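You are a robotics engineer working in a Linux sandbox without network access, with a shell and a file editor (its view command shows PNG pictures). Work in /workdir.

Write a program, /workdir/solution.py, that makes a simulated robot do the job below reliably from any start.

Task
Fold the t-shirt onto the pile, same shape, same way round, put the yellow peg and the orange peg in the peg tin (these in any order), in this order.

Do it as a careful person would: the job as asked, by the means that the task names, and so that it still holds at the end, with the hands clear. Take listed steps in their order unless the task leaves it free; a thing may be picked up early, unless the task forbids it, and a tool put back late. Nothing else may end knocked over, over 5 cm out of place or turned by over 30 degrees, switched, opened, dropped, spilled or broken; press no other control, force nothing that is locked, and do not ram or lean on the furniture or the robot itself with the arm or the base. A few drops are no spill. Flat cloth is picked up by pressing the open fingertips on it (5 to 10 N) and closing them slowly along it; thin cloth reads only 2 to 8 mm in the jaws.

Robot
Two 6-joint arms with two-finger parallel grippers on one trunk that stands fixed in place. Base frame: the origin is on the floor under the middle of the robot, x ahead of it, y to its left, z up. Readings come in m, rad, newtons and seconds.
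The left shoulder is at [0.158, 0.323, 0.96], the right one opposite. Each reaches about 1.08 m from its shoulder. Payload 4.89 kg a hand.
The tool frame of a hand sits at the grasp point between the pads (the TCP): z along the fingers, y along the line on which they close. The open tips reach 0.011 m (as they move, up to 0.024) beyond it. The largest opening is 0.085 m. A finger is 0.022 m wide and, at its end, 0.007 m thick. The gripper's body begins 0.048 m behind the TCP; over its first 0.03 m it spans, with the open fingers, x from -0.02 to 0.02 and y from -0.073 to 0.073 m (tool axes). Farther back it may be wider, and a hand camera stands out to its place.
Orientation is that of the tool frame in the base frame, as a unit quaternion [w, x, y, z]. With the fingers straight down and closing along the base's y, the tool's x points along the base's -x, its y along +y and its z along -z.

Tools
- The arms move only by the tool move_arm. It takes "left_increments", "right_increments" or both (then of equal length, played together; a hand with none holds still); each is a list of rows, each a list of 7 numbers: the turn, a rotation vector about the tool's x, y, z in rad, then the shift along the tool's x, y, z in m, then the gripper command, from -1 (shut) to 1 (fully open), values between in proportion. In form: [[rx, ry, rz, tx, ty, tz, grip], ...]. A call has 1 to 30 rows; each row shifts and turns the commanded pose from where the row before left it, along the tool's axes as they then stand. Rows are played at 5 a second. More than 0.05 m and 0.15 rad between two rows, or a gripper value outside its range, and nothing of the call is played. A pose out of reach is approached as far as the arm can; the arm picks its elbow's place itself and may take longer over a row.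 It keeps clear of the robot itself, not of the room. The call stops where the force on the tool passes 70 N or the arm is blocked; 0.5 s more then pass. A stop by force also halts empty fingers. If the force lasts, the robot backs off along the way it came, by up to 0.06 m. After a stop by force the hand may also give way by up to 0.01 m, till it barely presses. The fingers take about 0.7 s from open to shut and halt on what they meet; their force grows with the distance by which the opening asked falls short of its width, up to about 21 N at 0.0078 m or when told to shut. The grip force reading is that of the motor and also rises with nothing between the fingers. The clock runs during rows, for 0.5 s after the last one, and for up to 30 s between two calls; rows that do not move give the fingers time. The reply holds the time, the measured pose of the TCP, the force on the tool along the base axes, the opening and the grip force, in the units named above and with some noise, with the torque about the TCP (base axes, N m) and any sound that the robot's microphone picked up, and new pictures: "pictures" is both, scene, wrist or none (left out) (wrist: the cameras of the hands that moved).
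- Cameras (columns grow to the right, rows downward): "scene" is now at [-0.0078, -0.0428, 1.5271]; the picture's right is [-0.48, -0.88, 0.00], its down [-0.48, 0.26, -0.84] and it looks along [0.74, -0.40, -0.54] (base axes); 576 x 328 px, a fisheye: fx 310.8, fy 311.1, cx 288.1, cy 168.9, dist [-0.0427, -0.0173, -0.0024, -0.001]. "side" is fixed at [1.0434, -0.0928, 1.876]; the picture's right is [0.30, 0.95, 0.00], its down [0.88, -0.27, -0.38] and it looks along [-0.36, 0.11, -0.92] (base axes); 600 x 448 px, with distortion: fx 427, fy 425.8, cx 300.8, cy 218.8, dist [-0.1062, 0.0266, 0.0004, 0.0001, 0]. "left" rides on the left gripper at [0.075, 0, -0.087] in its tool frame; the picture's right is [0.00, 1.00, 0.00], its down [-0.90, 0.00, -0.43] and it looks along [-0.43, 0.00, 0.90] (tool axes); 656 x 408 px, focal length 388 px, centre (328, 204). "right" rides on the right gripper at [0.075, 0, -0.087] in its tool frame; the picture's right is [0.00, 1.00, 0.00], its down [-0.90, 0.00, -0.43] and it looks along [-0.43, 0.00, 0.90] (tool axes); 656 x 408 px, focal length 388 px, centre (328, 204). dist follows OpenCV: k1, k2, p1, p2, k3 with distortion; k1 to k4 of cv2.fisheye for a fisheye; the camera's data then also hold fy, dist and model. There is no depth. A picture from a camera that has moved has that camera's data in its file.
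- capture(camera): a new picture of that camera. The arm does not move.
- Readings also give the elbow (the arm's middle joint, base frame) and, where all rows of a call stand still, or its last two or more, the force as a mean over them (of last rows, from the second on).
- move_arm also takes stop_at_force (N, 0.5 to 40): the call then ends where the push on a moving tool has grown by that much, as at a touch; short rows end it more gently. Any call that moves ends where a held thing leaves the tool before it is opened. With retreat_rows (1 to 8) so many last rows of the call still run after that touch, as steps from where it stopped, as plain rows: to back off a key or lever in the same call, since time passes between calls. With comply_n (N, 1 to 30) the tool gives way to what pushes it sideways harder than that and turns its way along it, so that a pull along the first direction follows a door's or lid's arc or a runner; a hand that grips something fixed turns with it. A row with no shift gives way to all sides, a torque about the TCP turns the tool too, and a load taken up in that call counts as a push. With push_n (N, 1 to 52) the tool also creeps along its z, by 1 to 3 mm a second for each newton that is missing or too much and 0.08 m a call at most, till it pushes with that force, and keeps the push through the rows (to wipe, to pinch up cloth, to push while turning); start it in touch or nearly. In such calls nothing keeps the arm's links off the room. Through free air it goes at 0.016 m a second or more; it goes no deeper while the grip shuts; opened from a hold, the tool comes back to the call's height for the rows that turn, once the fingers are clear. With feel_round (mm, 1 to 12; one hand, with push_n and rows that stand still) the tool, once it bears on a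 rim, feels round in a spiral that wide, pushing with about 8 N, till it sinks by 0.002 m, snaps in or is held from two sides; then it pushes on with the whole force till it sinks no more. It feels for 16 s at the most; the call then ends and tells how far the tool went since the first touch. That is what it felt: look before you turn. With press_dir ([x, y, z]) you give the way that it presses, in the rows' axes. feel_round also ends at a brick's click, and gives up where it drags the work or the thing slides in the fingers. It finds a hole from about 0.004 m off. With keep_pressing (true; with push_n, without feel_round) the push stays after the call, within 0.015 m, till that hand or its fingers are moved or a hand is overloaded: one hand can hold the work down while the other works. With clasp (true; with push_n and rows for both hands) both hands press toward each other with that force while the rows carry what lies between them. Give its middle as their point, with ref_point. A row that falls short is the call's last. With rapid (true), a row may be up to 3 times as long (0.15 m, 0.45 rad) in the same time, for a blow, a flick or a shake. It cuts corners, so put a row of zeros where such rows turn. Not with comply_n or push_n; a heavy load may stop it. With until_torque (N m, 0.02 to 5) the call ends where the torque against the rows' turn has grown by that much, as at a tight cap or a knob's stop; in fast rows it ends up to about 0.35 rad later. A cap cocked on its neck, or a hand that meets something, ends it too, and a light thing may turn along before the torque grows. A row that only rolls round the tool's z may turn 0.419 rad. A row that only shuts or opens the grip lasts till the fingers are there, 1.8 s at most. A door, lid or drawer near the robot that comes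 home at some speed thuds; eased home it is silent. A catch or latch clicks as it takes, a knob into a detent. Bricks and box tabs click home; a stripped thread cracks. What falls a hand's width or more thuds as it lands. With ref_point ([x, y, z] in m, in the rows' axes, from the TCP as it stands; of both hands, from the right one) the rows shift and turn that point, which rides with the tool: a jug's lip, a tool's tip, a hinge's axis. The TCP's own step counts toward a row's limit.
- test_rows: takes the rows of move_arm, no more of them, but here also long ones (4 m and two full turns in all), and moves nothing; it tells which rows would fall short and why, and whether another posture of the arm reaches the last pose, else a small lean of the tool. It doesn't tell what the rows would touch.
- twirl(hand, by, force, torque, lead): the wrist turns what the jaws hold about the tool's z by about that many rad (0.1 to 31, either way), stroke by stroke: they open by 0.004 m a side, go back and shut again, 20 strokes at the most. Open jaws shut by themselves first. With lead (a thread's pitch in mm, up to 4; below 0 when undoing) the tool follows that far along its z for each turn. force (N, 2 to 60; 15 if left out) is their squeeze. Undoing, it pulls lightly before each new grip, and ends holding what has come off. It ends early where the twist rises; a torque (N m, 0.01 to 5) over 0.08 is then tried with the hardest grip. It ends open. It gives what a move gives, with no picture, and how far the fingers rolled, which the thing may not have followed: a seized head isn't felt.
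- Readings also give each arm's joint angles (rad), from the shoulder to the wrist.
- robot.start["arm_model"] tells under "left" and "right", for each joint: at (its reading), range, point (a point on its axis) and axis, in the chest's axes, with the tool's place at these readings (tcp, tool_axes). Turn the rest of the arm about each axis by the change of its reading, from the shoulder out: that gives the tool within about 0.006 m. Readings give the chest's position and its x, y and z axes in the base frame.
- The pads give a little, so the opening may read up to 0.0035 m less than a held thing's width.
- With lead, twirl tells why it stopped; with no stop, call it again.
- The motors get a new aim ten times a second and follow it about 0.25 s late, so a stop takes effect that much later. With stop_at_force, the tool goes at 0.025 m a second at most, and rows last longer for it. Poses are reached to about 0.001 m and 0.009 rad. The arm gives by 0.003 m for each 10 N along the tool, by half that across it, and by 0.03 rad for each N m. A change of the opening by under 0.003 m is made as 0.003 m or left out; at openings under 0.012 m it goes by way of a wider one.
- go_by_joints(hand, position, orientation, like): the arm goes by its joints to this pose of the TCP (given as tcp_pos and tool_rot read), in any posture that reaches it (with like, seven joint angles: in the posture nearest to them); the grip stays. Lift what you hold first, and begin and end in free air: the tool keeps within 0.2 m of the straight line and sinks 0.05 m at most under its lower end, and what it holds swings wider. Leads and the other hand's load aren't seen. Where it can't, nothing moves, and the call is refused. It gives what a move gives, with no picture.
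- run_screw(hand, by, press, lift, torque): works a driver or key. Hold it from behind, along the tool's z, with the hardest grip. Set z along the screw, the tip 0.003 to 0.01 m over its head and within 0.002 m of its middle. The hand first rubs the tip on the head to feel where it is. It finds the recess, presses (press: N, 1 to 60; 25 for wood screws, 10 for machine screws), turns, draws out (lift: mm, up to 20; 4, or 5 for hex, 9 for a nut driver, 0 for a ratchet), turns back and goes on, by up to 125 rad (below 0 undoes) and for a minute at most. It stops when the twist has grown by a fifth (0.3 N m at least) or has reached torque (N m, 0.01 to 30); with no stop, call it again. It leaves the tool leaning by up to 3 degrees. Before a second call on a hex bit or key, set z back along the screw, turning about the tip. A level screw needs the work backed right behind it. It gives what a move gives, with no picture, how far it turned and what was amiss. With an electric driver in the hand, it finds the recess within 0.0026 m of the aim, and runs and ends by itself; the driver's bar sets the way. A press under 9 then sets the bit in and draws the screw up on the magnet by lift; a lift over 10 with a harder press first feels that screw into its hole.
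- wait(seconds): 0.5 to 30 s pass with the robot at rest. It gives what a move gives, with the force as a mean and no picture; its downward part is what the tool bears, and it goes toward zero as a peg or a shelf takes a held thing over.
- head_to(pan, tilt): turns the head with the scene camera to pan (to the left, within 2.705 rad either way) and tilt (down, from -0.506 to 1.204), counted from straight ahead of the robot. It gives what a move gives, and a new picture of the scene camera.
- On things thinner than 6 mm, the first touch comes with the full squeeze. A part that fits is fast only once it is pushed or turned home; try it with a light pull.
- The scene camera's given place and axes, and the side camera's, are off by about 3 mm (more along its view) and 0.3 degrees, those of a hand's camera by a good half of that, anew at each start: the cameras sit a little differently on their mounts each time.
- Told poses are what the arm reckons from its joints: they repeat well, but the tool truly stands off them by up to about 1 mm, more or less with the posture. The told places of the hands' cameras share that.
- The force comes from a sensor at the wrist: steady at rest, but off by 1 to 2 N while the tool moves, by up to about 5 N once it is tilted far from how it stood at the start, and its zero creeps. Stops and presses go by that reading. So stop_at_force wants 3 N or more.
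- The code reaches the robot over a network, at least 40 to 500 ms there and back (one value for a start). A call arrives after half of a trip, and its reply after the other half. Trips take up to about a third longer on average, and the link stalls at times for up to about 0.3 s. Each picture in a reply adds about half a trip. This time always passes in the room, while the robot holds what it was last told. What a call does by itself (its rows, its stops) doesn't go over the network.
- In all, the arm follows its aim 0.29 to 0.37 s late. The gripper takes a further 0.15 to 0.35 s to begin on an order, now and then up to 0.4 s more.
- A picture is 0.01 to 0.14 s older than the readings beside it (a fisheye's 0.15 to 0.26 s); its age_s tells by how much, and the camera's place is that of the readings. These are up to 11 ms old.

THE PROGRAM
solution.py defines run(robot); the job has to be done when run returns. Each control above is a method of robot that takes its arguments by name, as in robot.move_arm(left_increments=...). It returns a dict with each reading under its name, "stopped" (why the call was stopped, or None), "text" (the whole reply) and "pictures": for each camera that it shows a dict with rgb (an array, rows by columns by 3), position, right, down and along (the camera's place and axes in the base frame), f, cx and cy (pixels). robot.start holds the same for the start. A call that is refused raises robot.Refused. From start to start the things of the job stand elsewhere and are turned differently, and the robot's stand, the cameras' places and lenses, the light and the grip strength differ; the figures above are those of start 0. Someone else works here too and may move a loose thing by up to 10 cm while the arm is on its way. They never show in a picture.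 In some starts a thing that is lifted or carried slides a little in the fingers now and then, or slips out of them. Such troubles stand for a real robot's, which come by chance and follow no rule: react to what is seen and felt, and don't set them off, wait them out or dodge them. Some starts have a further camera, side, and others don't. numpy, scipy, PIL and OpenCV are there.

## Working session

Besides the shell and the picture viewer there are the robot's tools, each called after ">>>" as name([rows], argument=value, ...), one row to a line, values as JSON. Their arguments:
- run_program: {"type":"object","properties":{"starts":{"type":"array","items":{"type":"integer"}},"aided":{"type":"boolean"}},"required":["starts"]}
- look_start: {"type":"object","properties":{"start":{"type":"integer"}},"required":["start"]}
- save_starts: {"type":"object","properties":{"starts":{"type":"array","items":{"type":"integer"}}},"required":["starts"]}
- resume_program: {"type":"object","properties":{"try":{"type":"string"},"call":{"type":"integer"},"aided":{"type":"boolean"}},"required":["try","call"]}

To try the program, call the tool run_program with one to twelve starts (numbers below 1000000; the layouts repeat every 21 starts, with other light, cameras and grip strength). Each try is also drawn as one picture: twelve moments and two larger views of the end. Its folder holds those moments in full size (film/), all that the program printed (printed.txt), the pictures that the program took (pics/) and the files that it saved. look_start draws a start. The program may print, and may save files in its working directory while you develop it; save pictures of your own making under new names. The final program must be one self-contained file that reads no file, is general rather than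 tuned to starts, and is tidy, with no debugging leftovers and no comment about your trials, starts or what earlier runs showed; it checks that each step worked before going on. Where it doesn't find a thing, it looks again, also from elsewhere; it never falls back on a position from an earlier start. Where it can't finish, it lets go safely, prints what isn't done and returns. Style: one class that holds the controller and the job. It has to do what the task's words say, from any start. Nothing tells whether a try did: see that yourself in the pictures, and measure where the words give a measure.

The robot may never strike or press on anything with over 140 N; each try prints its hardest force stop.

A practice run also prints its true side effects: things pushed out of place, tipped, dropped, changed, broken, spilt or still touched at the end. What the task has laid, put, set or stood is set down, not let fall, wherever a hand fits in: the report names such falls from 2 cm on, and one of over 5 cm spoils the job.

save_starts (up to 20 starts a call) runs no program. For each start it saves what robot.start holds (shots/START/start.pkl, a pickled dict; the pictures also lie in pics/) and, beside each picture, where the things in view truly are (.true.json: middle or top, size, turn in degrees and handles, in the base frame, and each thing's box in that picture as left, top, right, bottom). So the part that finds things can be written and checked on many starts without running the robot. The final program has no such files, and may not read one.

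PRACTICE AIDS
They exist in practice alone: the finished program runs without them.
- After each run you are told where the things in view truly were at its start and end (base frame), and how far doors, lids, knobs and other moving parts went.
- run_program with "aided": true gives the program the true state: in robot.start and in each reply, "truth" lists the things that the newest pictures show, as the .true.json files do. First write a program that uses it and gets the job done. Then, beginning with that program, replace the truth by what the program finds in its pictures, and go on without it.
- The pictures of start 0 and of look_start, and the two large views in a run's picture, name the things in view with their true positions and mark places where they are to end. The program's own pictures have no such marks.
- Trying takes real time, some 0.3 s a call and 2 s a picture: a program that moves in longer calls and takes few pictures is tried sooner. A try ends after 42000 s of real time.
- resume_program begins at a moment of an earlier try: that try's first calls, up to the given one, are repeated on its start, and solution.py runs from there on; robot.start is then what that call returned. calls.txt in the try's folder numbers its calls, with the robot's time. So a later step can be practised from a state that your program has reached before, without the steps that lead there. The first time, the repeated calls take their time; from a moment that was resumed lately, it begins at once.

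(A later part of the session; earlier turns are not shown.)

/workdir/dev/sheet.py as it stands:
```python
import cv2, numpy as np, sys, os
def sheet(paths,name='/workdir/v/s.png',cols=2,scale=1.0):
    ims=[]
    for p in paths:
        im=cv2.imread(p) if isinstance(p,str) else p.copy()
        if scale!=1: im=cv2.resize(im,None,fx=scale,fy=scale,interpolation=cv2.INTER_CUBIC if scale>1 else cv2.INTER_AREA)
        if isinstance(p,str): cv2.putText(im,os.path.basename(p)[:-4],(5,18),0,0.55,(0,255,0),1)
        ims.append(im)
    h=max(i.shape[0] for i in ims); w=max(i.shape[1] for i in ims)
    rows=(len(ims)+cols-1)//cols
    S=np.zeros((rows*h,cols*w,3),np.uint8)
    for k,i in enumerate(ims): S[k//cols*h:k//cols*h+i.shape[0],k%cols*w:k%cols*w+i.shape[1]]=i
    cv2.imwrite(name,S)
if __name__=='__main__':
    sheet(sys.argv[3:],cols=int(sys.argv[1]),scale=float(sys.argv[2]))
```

```bash
cd /workdir; for n in 7 9 13 19; do echo "=========== $n"; grep -v 'stops so far' runs/013_start$n/printed.txt | grep -E '>>|Not done|Trace|Error|   !' | cut -c1-260; done
```

```text
=========== 7
>> var 7 {'PAT': 1}
[3 3.9|14] >> table (0.6556403721567344+1.821269211502259e-05j) 0.001591589590587512 [-0.895  0.515]
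[3 3.9|14] >> survey shirt 0.225-0.233j true 0.196-0.238j -0 corners 0.209-0.251j 0.202-0.185j 0.197-0.143j 0.225-0.332j neck 0.243-0.133j top 0.813
[3 3.9|14] >> survey pile 0.238-0.536j 
[3 3.9|14] >> survey tin 0.171+0.102j true 0.172+0.095j -81
[3 3.9|14] >> survey yellow peg 0.415+0.157j true 0.396+0.146j 8
[3 3.9|14] >> survey orange peg 0.180+0.279j true 0.172+0.271j 149
   ! stopped in row 2 (right hand): the force on the tool changed by as much as was asked; the commanded pose now lies on the row's line, as far along as the tool got
   ! stopped in row 2 (right hand): the force on the tool changed by as much as was asked; the commanded pose now lies on the row's line, as far along as the tool got
[8 16.9|46] >> edge shift -0.0042+0.0000j z 0.7400
[8 16.9|46] >> table (0.6514677571408908+1.8096783217667633e-05j) 0.001591589590587512
   ! stopped in row 2 (right hand): the force on the tool changed by as much as was asked; the commanded pose now lies on the row's line, as far along as the tool got
[12 23.7|65] >> pile 0.235-0.538j -3.7 size 0.219+0.180j h 0.0410 true 0.237-0.539j -95
[14 25.9|72] >> tin 0.175+0.095j 99 size 0.140+0.092j true 0.177+0.095j -81
[16 27.5|78] >> orange peg 0.175+0.273j -31 true 0.177+0.271j 149
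[21 37.8|107] >> moved orange peg 0.175+0.273j -> 0.300+0.320j True
[23 40.5|116] >> tin 0.175+0.095j 99 size 0.140+0.092j true 0.177+0.095j -81
[25 42.8|123] >> tin 0.175+0.095j 99 size 0.140+0.092j true 0.177+0.095j -81
   ! stopped in row 1 (left hand): the force on the tool changed by as much as was asked; the commanded pose now lies on the row's line, as far along as the tool got
[32 56.6|169] >> tin 0.170+0.353j 180 size 0.142+0.089j true 0.172+0.352j -0
[32 56.6|169] >> spots Place(at=(0.115-0.2700000000000081j), yaw=-1.6755160819145565) 0.049999999999991884 0.049999999999991884
[36 61.5|188] >> mismatch 0.00000
[41 76.9|763] >> spread true 0.093+0.055j -0 corners 0.225-0.119j 0.323+0.148j 0.122+0.177j 0.056-0.093j neck 0.006+0.144j top 0.776
[43 79.2|784] >> area (np.float64(0.09219825), np.int64(0))
[48 95.2|1450] >> straight True true 0.077+0.036j -0 corners 0.284-0.077j 0.290+0.149j -0.003+0.244j -0.010-0.138j neck -0.006+0.033j top 0.762
[50 97.7|1460] >> area (np.float64(0.0953235), np.int64(586))
[50 97.7|1460] >> waist (array([0.077+0.157j, 0.083-0.085j]), np.float64(0.24117339723349743)) true 0.077+0.036j -0 corners 0.284-0.077j 0.290+0.149j -0.003+0.244j -0.010-0.138j neck -0.006+0.033j top 0.762
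[55 117.3|1999] >> halved True
[57 119.6|2007] >> see pile 0.235-0.536j -5.2 true 0.237-0.539j -95
[57 119.6|2007] >> push 0.235-0.536j -5 -> 0.258-0.400j -14 diff 0.12 dir 90
[61 127.6|2032] >> see pile 0.254-0.394j -10.3 true 0.256-0.396j -100
[61 127.6|2032] >> push 0.254-0.394j -10 -> 0.175-0.557j -65 diff 0.54 dir -90
[65 136.2|2060] >> see pile 0.171-0.543j -67.7 true 0.171-0.546j -158
[65 136.2|2060] >> push 0.171-0.543j -68 -> 0.115-0.270j -96 diff 0.24 dir -180
[69 145.1|2089] >> see pile 0.119-0.271j -92.7 true 0.118-0.274j 177
[71 147.3|2095] >> fold line 0.167+0.174j 181.7 true 0.074+0.081j -0 corners -0.010-0.076j -0.018+0.221j 0.104+0.248j 0.021-0.081j neck -0.027+0.091j top 0.775
   ! stopped in row 15 (right hand): the held thing left the tool; the commanded pose is now the measured one
[73 154.3|2176] >> STOPPED stopped in row 15 (right hand): the held thing left the tool; the commanded pose is now the measured one
[73 154.3|2176] >> MOVE FELL SHORT clamp_open_end
[73 154.3|2176] >> RELEASE
[76 156.6|2251] >> clamp 0.0351
[78 159.2|2298] >> fold line 0.154+0.181j 184.8 true 0.066+0.082j -0 corners -0.011-0.076j -0.014+0.216j 0.086+0.254j 0.020-0.080j neck -0.022+0.085j top 0.774
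[80 166.4|2398] >> clamp 0.0357
   ! stopped in row 2 (right hand): the force on the tool passed its limit at 108 N (the readings are from after the stop); the commanded pose is now the measured one
[83 180.2|2944] >> STOPPED stopped in row 2 (right hand): the force on the tool passed its limit at 108 N (the readings are from after the stop); the commanded pose is now the measured one
[83 180.2|2944] >> MOVE FELL SHORT carry_cloth
[84 182.3|3027] >> RELEASE
[89 187.6|3156] >> fold line 0.146+0.196j 187.7 true 0.065+0.089j -0 corners -0.006-0.072j -0.009+0.217j 0.080+0.259j 0.028-0.074j neck -0.021+0.084j top 0.773
[91 194.8|3275] >> clamp 0.0357
   ! stopped in row 3 (right hand): the force on the tool passed its limit at 85 N (the readings are from after the stop); the commanded pose is now the measured one
[94 208.7|3810] >> STOPPED stopped in row 3 (right hand): the force on the tool passed its limit at 85 N (the readings are from after the stop); the commanded pose is now the measured one
[94 208.7|3810] >> MOVE FELL SHORT carry_cloth
[95 210.8|3872] >> RELEASE
Not done: folding the t-shirt onto the pile, as the fingers kept no hold of the halved shirt.
[99 216.8|3961] >> push 0.119-0.271j -93 -> 0.183-0.532j -39 diff 0.41 dir 0
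[103 225.4|3987] >> see pile 0.181-0.533j -43.8 true 0.181-0.536j -133
[103 225.4|3987] >> push 0.181-0.533j -44 -> 0.258-0.400j -14 diff 0.38 dir 90
[107 233.0|4010] >> see pile 0.256-0.404j -12.5 true 0.258-0.405j -103
[107 233.0|4011] >> push 0.256-0.404j -13 -> 0.235-0.536j -5 diff 0.09 dir -90
[111 240.7|4031] >> see pile 0.231-0.535j -7.5 true 0.234-0.536j -99
[113 242.6|4037] >> tin 0.170+0.352j 180 size 0.142+0.090j true 0.172+0.352j -0
[120 256.1|4141] >> tin 0.175+0.096j 99 size 0.141+0.093j true 0.177+0.095j -81
Not done: putting the pegs in the tin, which comes after the folding.
=========== 9
>> var 9 {}
[9 15.6|44] >> table (0.4250511993944649-0.4178968789500427j) -44.513727434444164 [-0.56  0.75]
[9 15.6|44] >> survey shirt 0.172+0.022j true 0.166+0.015j 45 corners 0.185+0.012j 0.141+0.061j 0.110+0.092j 0.247-0.043j neck 0.142+0.127j top 0.813
[9 15.6|44] >> survey pile 0.195-0.343j true 0.198-0.347j -115
[9 15.6|44] >> survey tin 0.064+0.321j true 0.078+0.322j -87
[9 15.6|44] >> survey yellow peg 0.351+0.514j true 0.357+0.509j -116
[9 15.6|44] >> survey orange peg 0.190+0.210j true 0.194+0.208j 56
   ! stopped in row 2 (right hand): the force on the tool changed by as much as was asked; the commanded pose now lies on the row's line, as far along as the tool got
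   ! stopped in row 2 (right hand): the force on the tool changed by as much as was asked; the commanded pose now lies on the row's line, as far along as the tool got
[14 30.4|81] >> edge shift 0.0082+0.0000j z 0.7400
[14 30.4|81] >> table (0.43091112627830935-0.42365817349320056j) -44.513727434444164
   ! stopped in row 2 (right hand): the force on the tool changed by as much as was asked; the commanded pose now lies on the row's line, as far along as the tool got
[18 38.2|104] >> pile 0.188-0.343j -25.0 size 0.217+0.181j h 0.0393 true 0.190-0.347j -115
[20 41.2|118] >> tin 0.069+0.323j 92 size 0.141+0.091j true 0.070+0.322j -87
[22 43.6|126] >> yellow peg 0.348+0.508j 63 true 0.348+0.509j -116
[27 57.0|167] >> moved yellow peg 0.348+0.508j -> 0.500+0.230j True
[29 59.0|176] >> orange peg 0.187+0.210j 55 true 0.186+0.208j 56
[34 71.7|221] >> moved orange peg 0.187+0.210j -> 0.380+0.190j True
[36 73.9|230] >> tin 0.069+0.323j 92 size 0.141+0.090j true 0.070+0.322j -87
[38 75.8|237] >> tin 0.069+0.323j 92 size 0.141+0.090j true 0.070+0.322j -87
   ! stopped in row 1 (right hand): the force on the tool changed by as much as was asked; the commanded pose now lies on the row's line, as far along as the tool got
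[45 90.0|296] >> tin 0.410+0.320j 90 size 0.139+0.091j true 0.412+0.319j -89
[45 90.0|296] >> spots Place(at=(0.115+0.12499999999998479j), yaw=-1.6755160819145565) 0.23155945727106453 0.23155945727106453
[49 96.0|318] >> mismatch 0.00000
[54 116.0|1068] >> spread true 0.060+0.234j 45 corners 0.151+0.056j 0.272+0.306j 0.092+0.365j 0.049+0.097j neck -0.000+0.333j top 0.789
[56 118.6|1093] >> area (np.float64(0.07590375), np.int64(0))
[61 135.6|1505] >> straight True true 0.055+0.255j 45 corners 0.165+0.138j 0.161+0.327j -0.004+0.288j 0.003+0.108j neck -0.024+0.343j top 0.766
[63 138.4|1529] >> area (np.float64(0.07018200000000001), np.int64(437))
[63 138.4|1529] >> waist None true 0.055+0.255j 45 corners 0.165+0.138j 0.161+0.327j -0.004+0.288j 0.004+0.109j neck -0.023+0.343j top 0.766
[63 138.4|1529] >> halved False
[65 140.3|1534] >> area (np.float64(0.070218), np.int64(433))
[70 157.4|1924] >> straight True true 0.075+0.271j 45 corners 0.181+0.148j 0.181+0.316j 0.033+0.301j -0.018+0.136j neck -0.023+0.387j top 0.779
[72 160.2|1933] >> area (np.float64(0.0721305), np.int64(593))
[72 160.2|1933] >> waist None true 0.075+0.271j 45 corners 0.181+0.148j 0.181+0.316j 0.033+0.301j -0.018+0.136j neck -0.023+0.387j top 0.779
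[72 160.2|1933] >> halved False
[74 162.1|1938] >> area (np.float64(0.07214625), np.int64(591))
[81 184.9|2512] >> straight True true 0.101+0.275j 45 corners 0.190+0.148j 0.231+0.303j 0.052+0.296j -0.019+0.180j neck -0.014+0.415j top 0.779
[83 187.8|2523] >> area (np.float64(0.07421625), np.int64(603))
[83 187.8|2523] >> waist None true 0.101+0.275j 45 corners 0.190+0.148j 0.231+0.303j 0.052+0.296j -0.019+0.180j neck -0.014+0.415j top 0.779
[83 187.8|2523] >> halved False
Not done: folding the t-shirt onto the pile, as the shirt would not lie straight.
[86 193.8|2539] >> tin 0.411+0.321j 90 size 0.139+0.091j true 0.412+0.319j -89
   ! stopped in row 1 (right hand): the force on the tool changed by as much as was asked; the commanded pose now lies on the row's line, as far along as the tool got
[93 209.0|2685] >> tin 0.070+0.322j 92 size 0.141+0.090j true 0.071+0.322j -87
Not done: putting the pegs in the tin, which comes after the folding.
=========== 13
>> var 13 {}
[3 5.5|19] >> table (0.7508178918306196+0.002004993896506234j) 0.15300303362784354 [-0.795  0.615]
[3 5.5|19] >> survey shirt 0.225-0.141j true 0.202-0.152j -0 corners 0.219-0.159j 0.187-0.101j 0.165-0.064j 0.266-0.227j neck 0.204-0.037j top 0.813
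[3 5.5|19] >> survey pile 0.189-0.470j 
[3 5.5|19] >> survey tin 0.156+0.189j true 0.162+0.181j -112
[3 5.5|19] >> survey yellow peg 0.185+0.494j true 0.181+0.484j -154
[3 5.5|19] >> survey orange peg 0.131+0.353j true 0.126+0.342j -80
   ! stopped in row 2 (right hand): the force on the tool changed by as much as was asked; the commanded pose now lies on the row's line, as far along as the tool got
   ! right hand out of reach, approached as far as the arm can: row 1 (row 1: the arm would meet the robot's body; short by 0.005 m and 0.0 rad)
[8 20.5|63] >> edge shift -0.0069-0.0000j z 0.7400
[8 20.5|63] >> table (0.7439636925911339+0.0019866903534099182j) 0.15300303362784354
   ! stopped in row 2 (right hand): the force on the tool changed by as much as was asked; the commanded pose now lies on the row's line, as far along as the tool got
[12 28.5|85] >> pile 0.191-0.477j 8.1 size 0.218+0.179j h 0.0394 true 0.196-0.475j -84
[14 31.1|97] >> tin 0.168+0.180j 68 size 0.141+0.095j true 0.169+0.181j -112
[16 33.5|105] >> yellow peg 0.188+0.483j 26 true 0.188+0.484j -154
[21 45.2|145] >> moved yellow peg 0.188+0.483j -> 0.060+0.560j True
[23 47.5|154] >> orange peg 0.133+0.341j -80 true 0.133+0.342j -80
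   ! stopped in row 1 (left hand): the force on the tool changed by as much as was asked; the commanded pose now lies on the row's line, as far along as the tool got
[28 61.1|202] >> moved orange peg 0.133+0.341j -> 0.280+0.560j True
[30 63.4|211] >> tin 0.168+0.180j 68 size 0.141+0.094j true 0.169+0.181j -112
[32 65.2|218] >> tin 0.168+0.180j 68 size 0.141+0.094j true 0.169+0.181j -112
[39 80.2|275] >> tin 0.172+0.499j 0 size 0.142+0.090j true 0.171+0.500j -180
[39 80.2|275] >> spots Place(at=(0.115-0.12000000000001021j), yaw=-1.6755160819145565) 0.1999999999999898 0.07984127331250868
[43 86.4|298] >> mismatch 0.00000
[48 107.2|1069] >> spread true 0.092+0.088j -0 corners 0.235-0.101j 0.314+0.162j 0.112+0.240j 0.057-0.066j neck -0.000+0.182j top 0.779
[50 109.9|1087] >> area (np.float64(0.09209025), np.int64(0))
[55 127.6|1518] >> straight True true 0.077+0.191j -0 corners 0.282+0.060j 0.278+0.327j 0.017+0.340j 0.005+0.011j neck 0.003+0.196j top 0.764
[57 130.6|1542] >> area (np.float64(0.0936765), np.int64(463))
[57 130.6|1542] >> waist (array([0.072+0.316j, 0.084+0.06j ]), np.float64(0.256303546609885)) true 0.077+0.191j -0 corners 0.282+0.060j 0.278+0.327j 0.017+0.340j 0.005+0.011j neck 0.003+0.196j top 0.764
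[62 148.9|1978] >> halved True
[64 151.5|1988] >> see pile 0.190-0.476j 7.9 true 0.196-0.475j -84
[64 151.5|1989] >> push 0.190-0.476j 8 -> 0.143-0.187j 7 diff 0.08 dir 90
[68 161.2|2019] >> see pile 0.138-0.185j 11.3 true 0.143-0.184j -79
[68 161.2|2019] >> push 0.138-0.185j 11 -> 0.093-0.470j -35 diff 0.24 dir -90
[72 171.8|2056] >> see pile 0.089-0.463j -36.7 true 0.093-0.465j -127
[72 171.8|2056] >> push 0.089-0.463j -37 -> 0.188-0.363j -65 diff 0.29 dir 90
[76 179.9|2082] >> see pile 0.188-0.364j -61.9 true 0.191-0.365j -152
[76 179.9|2082] >> push 0.188-0.364j -62 -> 0.115-0.120j -96 diff 0.29 dir -180
[80 190.2|2111] >> see pile 0.114-0.119j -90.0 true 0.117-0.118j 179
[82 193.9|2120] >> fold line 0.173+0.315j 180.3 true 0.072+0.232j -0 corners -0.008+0.063j -0.007+0.373j 0.018+0.398j 0.019+0.059j neck -0.015+0.244j top 0.766
[88 216.9|2594] >> clamp 0.0028
[97 255.7|3886] >> final pile 0.1142-0.1185j -1.5708 0.7440+0.0020j 1.0000+0.0027j
[99 258.5|3894] >> packet 0.100-0.106j 97 own (-12-80j z44) (-41-14j z58) (-2+23j z47) (38-54j z43) neck (101-4j z43) out (97+62j z56) (-133+41j z56) (-114-66j z69) (85-85j z53) top 0.098 | red true 0.117-0.118j 179 white true 0.115-0.122j 178
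[99 258.5|3894] >> neat False
Not done: the t-shirt is on the pile, but does not look neatly folded.
[99 258.5|3894] >> push 0.114-0.119j -90 -> 0.121-0.561j -105 diff 0.35 dir 0
[103 269.3|4031] >> packet 0.104-0.548j 80 own (-12-86j z44) (-40-20j z58) (-1+17j z47) (38-60j z43) neck (102-9j z43) out (-121+47j z58) (-110-73j z41) (84-93j z51) (98+56j z55) top 0.097 | red true 0.117-0.560j 164 white true 0.111-0.560j 164
[103 269.3|4031] >> see pile 0.113-0.564j -106.5 true 0.117-0.560j 164
[103 269.3|4031] >> push 0.113-0.564j -107 -> 0.086-0.228j -48 diff 0.36 dir 180
[107 280.1|4121] >> packet 0.074-0.231j 129 own (-18-76j z44) (-38-7j z58) (7+25j z47) (34-57j z43) neck (107-14j z43) out (110+51j z55) (-109+71j z58) (-114-50j z41) (75-95j z50) top 0.097 | red true 0.092-0.228j -147 white true 0.087-0.229j -147
[107 280.1|4121] >> see pile 0.093-0.234j -57.4 true 0.092-0.228j -147
[107 280.1|4121] >> push 0.093-0.234j -57 -> 0.142-0.216j -65 diff 0.49 dir 90
[111 287.5|4161] >> packet 0.122-0.210j 122 own (-16-82j z44) (-47-16j z58) (-9+22j z47) (33-54j z43) neck (96+0j z43) out (88+65j z55) (-130+47j z58) (-114-72j z41) (79-85j z49) top 0.097 | red true 0.140-0.209j -154 white true 0.135-0.210j -154
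[111 287.5|4161] >> see pile 0.140-0.215j -64.3 true 0.140-0.209j -154
[111 287.5|4161] >> push 0.140-0.215j -64 -> 0.095-0.138j -77 diff 0.45 dir -180
[115 296.0|4210] >> packet 0.086-0.133j 109 own (-10-75j z44) (-39-9j z59) (-1+29j z47) (39-47j z43) neck (105+6j z43) out (98+71j z55) (-122+56j z58) (-107-64j z41) (86-79j z49) top 0.097 | red true 0.104-0.137j -166 white true 0.107-0.140j -167
[115 296.0|4210] >> see pile 0.102-0.142j -77.3 true 0.104-0.137j -166
[115 296.0|4210] >> push 0.102-0.142j -77 -> 0.188-0.333j -20 diff 0.60 dir 0
[119 305.5|4311] >> packet 0.179-0.346j 164 own (-12-81j z44) (-39-13j z59) (3+23j z47) (38-56j z43) neck (107-8j z43) out (97+63j z62) (-119+53j z69) (-110-63j z41) (109-59j z53) top 0.097 | red true 0.192-0.333j -113 white true 0.191-0.329j -115
[119 305.5|4311] >> see pile 0.196-0.338j -22.7 true 0.192-0.333j -113
[119 305.5|4311] >> push 0.196-0.338j -23 -> 0.190-0.476j 8 diff 0.61 dir -90
[123 315.8|4369] >> packet 0.176-0.494j 14 own (-22-81j z44) (-51-14j z60) (-10+23j z47) (28-55j z43) neck (95-4j z44) out (100-55j z53) (84+68j z61) (-133+51j z69) (-120-66j z41) top 0.097 | red true 0.182-0.475j -84 white true 0.186-0.472j -86
[123 315.8|4369] >> see pile 0.187-0.478j 7.4 true 0.182-0.475j -84
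[125 318.4|4375] >> tin 0.172+0.499j 0 size 0.142+0.090j true 0.171+0.500j -180
   ! stopped in row 1 (left hand): the force on the tool changed by as much as was asked; the commanded pose now lies on the row's line, as far along as the tool got
[132 332.9|4408] >> tin 0.169+0.177j 68 size 0.141+0.094j true 0.170+0.178j -112
[134 334.7|4413] >> tin 0.170+0.177j 68 size 0.141+0.094j true 0.170+0.178j -112
[134 334.7|4413] >> in tin yellow peg False true 0.061+0.561j -180
[136 337.4|4419] >> yellow peg 0.061+0.562j 0 true 0.061+0.561j -180
[141 350.4|4449] >> moved yellow peg 0.061+0.562j -> 0.164+0.199j True
[143 352.7|4456] >> tin 0.169+0.178j 68 size 0.141+0.094j true 0.170+0.179j -112
[143 352.7|4456] >> in tin yellow peg True true 0.163+0.199j -112
[145 354.7|4460] >> tin 0.169+0.178j 68 size 0.141+0.094j true 0.170+0.179j -112
[145 354.7|4460] >> in tin orange peg False true 0.276+0.556j -3
[147 357.2|4466] >> orange peg 0.276+0.556j -4 true 0.276+0.556j -3
[152 370.6|4496] >> moved orange peg 0.276+0.556j -> 0.175+0.156j True
[154 373.0|4501] >> tin 0.169+0.178j 68 size 0.141+0.094j true 0.170+0.179j -112
[154 373.0|4501] >> in tin orange peg True true 0.174+0.156j 69
=========== 19
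>> var 19 {'PAT': 2}
[3 4.5|17] >> table (0.605859989650317-2.579389835331606e-05j) -0.002439311948614613 [-0.895  0.515]
[3 4.5|17] >> survey shirt 0.217-0.295j true 0.198-0.301j 0 corners 0.216-0.308j 0.185-0.249j 0.164-0.212j 0.261-0.377j neck 0.203-0.186j top 0.813
[3 4.5|17] >> survey pile 0.218-0.572j 
[3 4.5|17] >> survey tin 0.066+0.206j true 0.070+0.199j -81
[3 4.5|17] >> survey yellow peg 0.373+0.307j true 0.366+0.296j -161
[3 4.5|17] >> survey orange peg 0.175+0.078j true 0.170+0.070j 46
   ! stopped in row 2 (right hand): the force on the tool changed by as much as was asked; the commanded pose now lies on the row's line, as far along as the tool got
   ! stopped in row 2 (right hand): the force on the tool changed by as much as was asked; the commanded pose now lies on the row's line, as far along as the tool got
[8 18.7|63] >> edge shift -0.0039-0.0000j z 0.7400
[8 18.7|63] >> table (0.601969242425496-2.562825358365005e-05j) -0.002439311948614613
   ! stopped in row 2 (right hand): the force on the tool changed by as much as was asked; the commanded pose now lies on the row's line, as far along as the tool got
[12 26.9|85] >> pile 0.213-0.590j 28.6 size 0.219+0.181j h 0.0403 true 0.214-0.585j -62
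[14 29.3|94] >> tin 0.071+0.199j 99 size 0.140+0.092j true 0.074+0.199j -81
[16 31.4|100] >> orange peg 0.172+0.072j 45 true 0.174+0.070j 46
[21 44.2|135] >> moved orange peg 0.172+0.072j -> 0.220+0.260j True
[23 46.7|145] >> tin 0.071+0.199j 99 size 0.140+0.092j true 0.074+0.199j -81
[25 48.6|151] >> tin 0.072+0.199j 99 size 0.140+0.092j true 0.074+0.199j -81
[32 63.8|205] >> tin 0.088+0.291j 0 size 0.142+0.089j true 0.090+0.291j 0
[32 63.8|205] >> spots Place(at=(0.115-0.3300000000000082j), yaw=-1.6755160819145565) -0.010000000000008169 -0.010000000000008169
[36 69.2|224] >> mismatch 0.00000
[41 85.2|817] >> spread true 0.081+0.009j 0 corners 0.241-0.158j 0.300+0.092j 0.096+0.166j 0.016-0.170j neck -0.023+0.064j top 0.768
[43 87.8|863] >> area (np.float64(0.09656325), np.int64(529))
[48 105.0|1256] >> straight True true 0.072-0.011j 0 corners 0.276-0.137j 0.278+0.119j -0.003+0.209j -0.008-0.209j neck 0.002-0.009j top 0.76
[50 108.4|1276] >> area (np.float64(0.09721125), np.int64(523))
[50 108.4|1276] >> waist (array([0.07 +0.112j, 0.076-0.146j]), np.float64(0.25766199418387686)) true 0.072-0.011j 0 corners 0.276-0.137j 0.278+0.119j -0.003+0.209j -0.008-0.209j neck 0.003-0.009j top 0.76
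[55 125.8|1687] >> halved True
[57 128.2|1696] >> see pile 0.213-0.591j 30.0 true 0.214-0.585j -62
[57 128.2|1696] >> push 0.213-0.591j 30 -> 0.106-0.650j 17 diff 0.22 dir -180
[61 136.6|1726] >> see pile 0.106-0.656j 21.0 true 0.108-0.650j -71
[61 136.6|1726] >> push 0.106-0.656j 21 -> 0.276-0.331j -85 diff 0.53 dir 90
[65 148.1|1770] >> see pile 0.276-0.335j -81.1 true 0.275-0.334j -171
[65 148.1|1771] >> push 0.276-0.335j -81 -> 0.115-0.330j -96 diff 0.24 dir -90
[69 158.1|1805] >> see pile 0.119-0.329j -96.9 true 0.118-0.327j 173
[71 161.7|1816] >> fold line 0.169+0.111j 180.7 true 0.070+0.025j 0 corners -0.013-0.137j -0.018+0.171j 0.060+0.207j 0.029-0.171j neck -0.026+0.033j top 0.77
[73 169.7|1907] >> clamp 0.0045
[82 202.3|2919] >> final pile 0.1194-0.3290j -1.6914 0.6020-0.0000j 1.0000-0.0000j
[84 205.4|2928] >> packet 0.116-0.326j 82 own (93-28j z45) (78-62j z43) (19+21j z51) (33-47j z42) neck (108-1j z49) out (-109+60j z59) (-115-68j z67) (81-95j z58) (101+68j z61) top 0.080 | red true 0.118-0.327j 173 white true 0.112-0.330j 171
[94 224.2|3101] >> packet 0.089-0.321j 90 own (90-28j z44) (79-65j z44) (3+6j z54) (33-47j z43) neck (97-13j z45) out (-116+22j z69) (-105-116j z43) (85-106j z38) (84+46j z68) top 0.088 | red true 0.117-0.327j 173 white true 0.112-0.330j 171
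[94 224.2|3101] >> neat False
Not done: the t-shirt is on the pile, but does not look neatly folded.
[94 224.2|3102] >> push 0.119-0.329j -97 -> 0.129-0.522j -56 diff 0.47 dir 0
[98 233.6|3231] >> packet 0.114-0.531j 125 own (88-30j z44) (76-68j z44) (4+7j z54) (30-47j z42) neck (96-17j z44) out (87+44j z66) (-115+30j z68) (-112-108j z43) (80-109j z38) top 0.088 | red true 0.128-0.521j -149 white true 0.127-0.524j -151
[98 233.6|3231] >> see pile 0.143-0.520j -62.2 true 0.128-0.521j -149
[98 233.6|3231] >> push 0.143-0.520j -62 -> 0.107-0.453j -54 diff 0.26 dir 180
[102 241.4|3301] >> packet 0.088-0.469j 128 own (91-36j z44) (79-73j z44) (7+1j z54) (33-53j z42) neck (99-24j z44) out (89+40j z65) (-113+22j z68) (-108-116j z44) (83-115j z38) top 0.088 | red true 0.102-0.458j -146 white true 0.101-0.460j -148
[102 241.4|3301] >> see pile 0.117-0.457j -59.0 true 0.102-0.458j -146
[102 241.4|3301] >> push 0.117-0.457j -59 -> 0.243-0.358j -26 diff 0.38 dir 90
[106 250.0|3529] >> packet 0.227-0.388j 156 own (87-20j z44) (80-62j z50) (-3+4j z58) (31-40j z42) neck (96-35j z43) out (78+48j z61) (-117+17j z54) (-104-117j z35) (94-110j z44) top 0.085 | red true 0.239-0.352j -114 white true 0.240-0.355j -116
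[106 250.0|3529] >> see pile 0.247-0.364j -30.5 true 0.239-0.352j -114
[106 250.0|3529] >> push 0.247-0.364j -30 -> 0.213-0.591j 30 diff 0.45 dir -90
[110 260.9|3669] >> packet 0.202-0.608j 30 own (77-20j z45) (69-63j z49) (-12+8j z57) (20-38j z42) neck (86-36j z43) out (80-112j z44) (71+50j z59) (-125+27j z53) (-119-108j z35) top 0.084 | red true 0.197-0.591j -61 white true 0.204-0.596j -64
[110 260.9|3669] >> see pile 0.194-0.578j 23.3 true 0.197-0.591j -61
[110 260.9|3669] >> push 0.194-0.578j 23 -> 0.151-0.476j 22 diff 0.02 dir 90
[114 268.9|3853] >> packet 0.170-0.516j 23 own (94-16j z43) (89-75j z57) (-1-4j z60) (38-36j z43) neck (103-62j z43) out (115-109j z44) (86+37j z49) (-107+2j z57) (-100-114j z18) top 0.087 | red true 0.148-0.467j -65 white true 0.157-0.471j -68
[114 268.9|3853] >> see pile 0.166-0.485j 15.7 true 0.148-0.467j -65
[114 268.9|3853] >> push 0.166-0.485j 16 -> 0.213-0.591j 30 diff 0.26 dir -90
[118 277.1|3942] >> packet 0.201-0.617j 120 own (72-22j z44) (63-82j z56) (-22-5j z60) (15-40j z42) neck (79-69j z44) out (88-117j z43) (67+30j z47) (-127+8j z55) (-129-108j z18) top 0.087 | red true 0.193-0.594j -61 white true 0.201-0.598j -64
[118 277.1|3942] >> see pile 0.193-0.586j 22.8 true 0.193-0.594j -61
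[120 279.6|3948] >> tin 0.088+0.291j 180 size 0.141+0.090j true 0.090+0.291j 0
   ! stopped in row 1 (left hand): the force on the tool changed by as much as was asked; the commanded pose now lies on the row's line, as far along as the tool got
[127 295.4|3999] >> tin 0.070+0.198j 99 size 0.140+0.092j true 0.073+0.198j -81
[129 297.3|4004] >> tin 0.070+0.198j 99 size 0.140+0.092j true 0.073+0.198j -81
[129 297.3|4004] >> in tin yellow peg False true 0.370+0.296j -161
[131 299.8|4009] >> yellow peg 0.368+0.297j 19 true 0.370+0.296j -161
[136 313.5|4050] >> moved yellow peg 0.368+0.297j -> 0.054+0.214j True
[138 315.7|4056] >> tin 0.068+0.199j 100 size 0.140+0.092j true 0.070+0.198j -80
[138 315.7|4056] >> in tin yellow peg True true 0.050+0.211j 101
[140 317.6|4061] >> tin 0.068+0.198j 100 size 0.140+0.092j true 0.070+0.198j -80
[140 317.6|4061] >> in tin orange peg False true 0.219+0.260j -1
[142 319.8|4067] >> orange peg 0.218+0.261j -2 true 0.219+0.260j -1
[147 332.9|4097] >> moved orange peg 0.218+0.261j -> 0.084+0.183j True
[149 335.1|4103] >> tin 0.067+0.199j 100 size 0.140+0.092j true 0.070+0.198j -80
[149 335.1|4103] >> in tin orange peg True true 0.084+0.184j -80
```

```bash
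cd /workdir; cat dev/endv.py dev/stage.py dev/pv.py; for n in 6 15 35 37 13 0 3 19 20 10; do echo "== $n"; grep -E '>> (clamp|neat|packet|RELEASE|STOPPED|MOVE|var)|Not done' runs/013_start$n/printed.txt | cut -c1-330 | awk '/packet/{c++; if(c>2) next} {print}'; done
```

```text
"""endv.py batch [starts]: last look at the packet, ortho in the true red frame, plus truth measures"""
import sys,re,glob; sys.path.insert(0,'/workdir/dev')
from cam import *; from sheet import sheet; from stage import caps; from pv import view
b=sys.argv[1]; K=int(sys.argv[2]); ims=[]
for d in [f'/workdir/runs/{b}_start{n}' for n in sys.argv[3:]] or sorted(glob.glob(f'/workdir/runs/{b}_*'),key=lambda d:int(d.split('start')[1])):
    T=open(d+'/printed.txt').read(); c=[x for x in caps(d) if 'packet_place' in x[0]]
    if not c: continue
    org,inw=re.findall(r'>> table \((\S+)\) (\S+)',T)[-1]; org=complex(org); inw=np.exp(1j*np.radians(float(inw)))
    P=re.findall(r'>> packet .*top (\S+) \| red true (\S+) (\S+) white true (\S+) (\S+)',T); top,at,ya,wat,wya=P[K]
    im=view(c[K][2],(org+complex(at)*inw,np.exp(1j*np.radians(float(ya)+90))*inw),0.0009,0.74+0.057,0.17)
    cv2.putText(im,f"{d.split('start')[-1]} top {top}",(3,14),0,0.5,(0,255,0),1); ims.append(im)
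sheet(ims,cols=4)
"""stage.py batch pattern index cols scale [starts]: the pictures taken by the index-th capture whose log line matches"""
import sys,glob,re,os; sys.path.insert(0,'/workdir/dev')
from sheet import sheet; import cv2
def caps(d):
    """(log line, following text, file) for each wrist/side capture"""
    L=open(d+'/printed.txt').read().split('\n'); out=[]; idx={}
    files={c:sorted(glob.glob(f'{d}/pics/*_{c}.png'))[1:] for c in('left','right','side')}
    last=''
    for i,l in enumerate(L):
        m=re.match(r'\[\d+ \S+\] capture \S+ (left|right|side)',l); cams=[m[1]] if m else []
        if '011_' in d and 'move_arm carry_cloth<tuck' in l and 'pinch<tuck' in last: cams=['left','right']
        if ' PICS ' in l: cams=[c for c in l.split(' PICS ')[1].split() if c!='scene']
        if ' move_arm ' in l: last=l
        for c in cams:
            k=idx.get(c,0); idx[c]=k+1
            if k<len(files[c]): out.append((l if m else l+' CAM'+c,L[i+1],files[c][k]))
    return out
if __name__=='__main__':
    b,pat,ks,cols,sc=sys.argv[1:6]; ims=[]
    ds=[f'/workdir/runs/{b}_start{n}' for n in sys.argv[6:]] or sorted(glob.glob(f'/workdir/runs/{b}_*'))
    for d in ds:
        c=[x for x in caps(d) if re.search(pat,x[0])]
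        for k in map(int,ks.split(',')):
            if -len(c)<=k<len(c):
                im=cv2.imread(c[k][2]); cr=os.environ.get('CROP')
                if cr: x0,y0,x1,y1=map(int,cr.split(',')); im=im[y0:y1,x0:x1]
                im=cv2.resize(im,None,fx=float(sc),fy=float(sc),interpolation=cv2.INTER_AREA if float(sc)<1 else cv2.INTER_CUBIC)
                cv2.putText(im,d.split('start')[-1]+':'+c[k][2].split('/')[-1][:3],(3,14),0,0.5,(0,255,0),1); ims.append(im)
    sheet(ims,cols=int(cols))
"""pv.py batch pattern indices cols res z [starts]: ortho views in the pile's frame (collar up) of matching captures"""
import sys,re,glob; sys.path.insert(0,'/workdir/dev')
from cam import *; from sheet import sheet; from stage import caps
import json
def frames(d):
    """for each capture line: pile place in base frame as last seen"""
    L=open(d+'/printed.txt').read().split('\n'); out={}; pile=None
    for l in L:
        m=re.search(r'>> table \((\S+)\) (\S+)',l)
        if m: org,inw=complex(m[1]),np.exp(1j*np.radians(float(m[2])))
        m=re.search(r'>> (?:see )?pile (\S+j) (\S+)',l)
        if m: pile=(org+complex(m[1])*inw,np.exp(1j*np.radians(float(m[2])))*inw)
        if ' capture ' in l or 'move_arm' in l: out[l]=pile
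    return out
def view(path,pile,res,z,half=0.19):
    c=load(path); t=np.arange(half,-half,-res); g=pile[0]+(t[:,None]+1j*t[None,:])*pile[1]
    P=np.dstack([g.real,g.imag,np.full(g.shape,z)]); uv=project(c,P.reshape(-1,3)).reshape(*g.shape,2).astype(np.float32)
    im=cv2.remap(cv2.imread(path),uv[...,0],uv[...,1],cv2.INTER_CUBIC); im=cv2.convertScaleAbs(im,alpha=1.25)
    px=lambda a,b:(int((half-b)/res),int((half-a)/res))
    for a in np.arange(-0.15,0.151,0.05):
        for b in np.arange(-0.15,0.151,0.05): cv2.drawMarker(im,px(a,b),(255,255,255),0,4)
    cv2.rectangle(im,px(0.1145,0.0945),px(-0.1145,-0.0945),(0,255,0),1); return im
if __name__=='__main__':
    b,pat,ks,cols,res,z=sys.argv[1:7]; ims=[]
    ds=[f'/workdir/runs/{b}_start{n}' for n in sys.argv[7:]] or sorted(glob.glob(f'/workdir/runs/{b}_*'))
    for d in ds:
        F=frames(d); c=[x for x in caps(d) if re.search(pat,x[0])]
        for k in map(int,ks.split(',')):
            if -len(c)<=k<len(c):
                im=view(c[k][2],F[c[k][0].split(' CAM')[0]],float(res),0.74+float(z)); cv2.putText(im,d.split('start')[-1]+':'+c[k][2].split('/')[-1][:3],(3,14),0,0.5,(0,255,0),1); ims.append(im)
    sheet(ims,cols=int(cols))
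== 6
>> var 6 {'PAT': 1}
[92 215.8|2623] >> clamp 0.004
[103 250.2|3628] >> packet 0.110-0.204j 90 own (95+3j z43) (85-71j z43) (20+24j z50) (41-48j z47) neck (106+1j z43) out (93+96j z58) (-105+74j z56) (-109-65j z71) (78-102j z54) top 0.080 | red true 0.110-0.209j -179 white true 0.109-0.211j 178
[115 272.3|3823] >> packet 0.110-0.204j 90 own (95+3j z43) (85-71j z43) (20+24j z51) (41-48j z47) neck (106+1j z43) out (93+97j z57) (-105+75j z56) (-112-59j z66) (82-98j z61) top 0.079 | red true 0.110-0.209j -179 white true 0.109-0.211j 178
[115 272.3|3823] >> neat True
== 15
>> var 15 {'PAT': 2}
[84 184.1|2826] >> clamp 0.0039
[95 215.6|3763] >> packet 0.120-0.208j 84 own (104-14j z44) (82-58j z43) (29+30j z51) (31-47j z42) neck (109-0j z48) out (-108+58j z58) (-115-68j z62) (82-96j z61) (97+80j z62) top 0.075 | red true 0.123-0.212j 174 white true 0.116-0.218j 175
[105 232.6|3884] >> packet 0.089-0.200j 97 own (98-10j z44) (85-58j z43) (13+18j z52) (30-49j z43) neck (97-6j z48) out (74+65j z61) (-121+10j z60) (-103-124j z41) (91-104j z51) top 0.083 | red true 0.123-0.212j 174 white true 0.116-0.218j 175
[105 232.6|3884] >> neat False
Not done: the t-shirt is on the pile, but does not look neatly folded.
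== 35
>> var 35 {'PAT': 1}
[81 176.4|2297] >> clamp 0.004
[92 214.1|3450] >> packet 0.122-0.338j 78 own (103+5j z43) (83-47j z43) (12+17j z53) (58-34j z43) neck (108-7j z49) out (-100+69j z56) (-117-65j z62) (78-93j z48) (97+86j z57) top 0.080 | red true 0.117-0.337j 172 white true 0.110-0.341j 171
[104 233.3|3661] >> packet 0.121-0.338j 79 own (103+5j z43) (84-49j z45) (12+17j z53) (58-34j z43) neck (108-8j z48) out (-100+69j z56) (-117-65j z64) (83-89j z56) (97+86j z57) top 0.078 | red true 0.117-0.337j 172 white true 0.110-0.341j 171
[104 233.3|3661] >> neat True
== 37
>> var 37 {}
[84 187.0|2525] >> clamp 0.004
[95 223.8|3673] >> packet 0.103-0.258j 90 own (98+5j z43) (91-41j z44) (34+32j z51) (26-59j z42) neck (102+9j z54) out (-120+55j z55) (-109-82j z48) (87-95j z62) (89+82j z53) top 0.084 | red true 0.109-0.272j 173 white true 0.103-0.273j 173
[95 223.8|3673] >> neat True
[99 232.6|3778] >> packet 0.124-0.490j 121 own (95+2j z43) (85-44j z43) (31+31j z51) (21-60j z42) neck (99+4j z54) out (89+79j z52) (-121+60j z54) (-115-76j z48) (79-98j z61) top 0.084 | red true 0.130-0.496j -152 white true 0.126-0.498j -152
== 13
>> var 13 {}
[88 216.9|2594] >> clamp 0.0028
[99 258.5|3894] >> packet 0.100-0.106j 97 own (-12-80j z44) (-41-14j z58) (-2+23j z47) (38-54j z43) neck (101-4j z43) out (97+62j z56) (-133+41j z56) (-114-66j z69) (85-85j z53) top 0.098 | red true 0.117-0.118j 179 white true 0.115-0.122j 178
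[99 258.5|3894] >> neat False
Not done: the t-shirt is on the pile, but does not look neatly folded.
[103 269.3|4031] >> packet 0.104-0.548j 80 own (-12-86j z44) (-40-20j z58) (-1+17j z47) (38-60j z43) neck (102-9j z43) out (-121+47j z58) (-110-73j z41) (84-93j z51) (98+56j z55) top 0.097 | red true 0.117-0.560j 164 white true 0.111-0.560j 164
== 0
>> var 0 {}
[88 211.4|2512] >> clamp 0.004
[99 245.2|3508] >> packet 0.112-0.211j 91 own (87-43j z46) (82-52j z43) (20+31j z51) (29-49j z42) neck (109+8j z48) out (101+70j z65) (-116+46j z61) (-108-68j z64) (94-93j z57) top 0.084 | red true 0.109-0.210j -179 white true 0.109-0.216j -180
[99 245.2|3508] >> neat False
Not done: the t-shirt is on the pile, but does not look neatly folded.
[103 254.6|3643] >> packet 0.176-0.490j 135 own (80-43j z46) (75-51j z43) (18+34j z51) (23-45j z42) neck (106+7j z48) out (101+70j z63) (-117+56j z61) (-115-57j z65) (84-94j z57) top 0.083 | red true 0.164-0.478j -134 white true 0.165-0.480j -135
== 3
>> var 3 {'PAT': 2}
[84 193.8|2506] >> clamp 0.0039
[95 223.4|3306] >> packet 0.111-0.210j 94 own (99-4j z45) (80-61j z43) (32+19j z52) (26-43j z43) neck (104+9j z49) out (95+78j z64) (-111+65j z51) (-112-78j z55) (86-98j z61) top 0.082 | red true 0.104-0.215j -175 white true 0.110-0.224j -176
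[105 239.8|3497] >> packet 0.084-0.209j 103 own (94-7j z43) (79-61j z43) (21+9j z52) (26-43j z43) neck (99-5j z46) out (79+64j z56) (-122+28j z49) (-106-114j z57) (90-109j z54) top 0.083 | red true 0.104-0.215j -175 white true 0.110-0.224j -176
[105 239.8|3497] >> neat True
== 19
>> var 19 {'PAT': 2}
[73 169.7|1907] >> clamp 0.0045
[84 205.4|2928] >> packet 0.116-0.326j 82 own (93-28j z45) (78-62j z43) (19+21j z51) (33-47j z42) neck (108-1j z49) out (-109+60j z59) (-115-68j z67) (81-95j z58) (101+68j z61) top 0.080 | red true 0.118-0.327j 173 white true 0.112-0.330j 171
[94 224.2|3101] >> packet 0.089-0.321j 90 own (90-28j z44) (79-65j z44) (3+6j z54) (33-47j z43) neck (97-13j z45) out (-116+22j z69) (-105-116j z43) (85-106j z38) (84+46j z68) top 0.088 | red true 0.117-0.327j 173 white true 0.112-0.330j 171
[94 224.2|3101] >> neat False
Not done: the t-shirt is on the pile, but does not look neatly folded.
== 20
>> var 20 {}
[73 158.8|2250] >> clamp 0.0044
[84 185.5|3022] >> packet 0.117-0.332j 80 own (107-16j z46) (92-71j z44) (22+31j z53) (40-39j z43) neck (111-0j z47) out (-106+59j z58) (-108-69j z69) (86-91j z45) (101+88j z61) top 0.078 | red true 0.115-0.335j 171 white true 0.107-0.342j 171
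[84 185.5|3022] >> neat True
[88 195.1|3178] >> packet 0.203-0.713j 136 own (102-14j z45) (85-68j z44) (18+35j z53) (34-35j z43) neck (106+1j z47) out (98+92j z59) (-110+66j z58) (-116-61j z68) (71-95j z62) top 0.077 | red true 0.200-0.714j -129 white true 0.202-0.717j -131
== 10
>> var 10 {}
[59 139.8|2021] >> clamp 0.005
[70 168.7|2787] >> packet 0.123-0.334j 81 own (90+28j z43) (93-53j z48) (5+26j z51) (42-29j z42) neck (105-8j z44) out (-110+63j z58) (-112-79j z68) (86-93j z61) (90+90j z60) top 0.075 | red true 0.118-0.340j 172 white true 0.109-0.343j 170
[70 168.7|2787] >> neat True
[74 177.4|2887] >> packet 0.123-0.509j 119 own (88+26j z43) (86-55j z48) (4+29j z51) (37-28j z42) neck (102-12j z44) out (86+95j z58) (-109+74j z58) (-120-68j z67) (77-96j z61) top 0.075 | red true 0.120-0.511j -152 white true 0.117-0.515j -154
```

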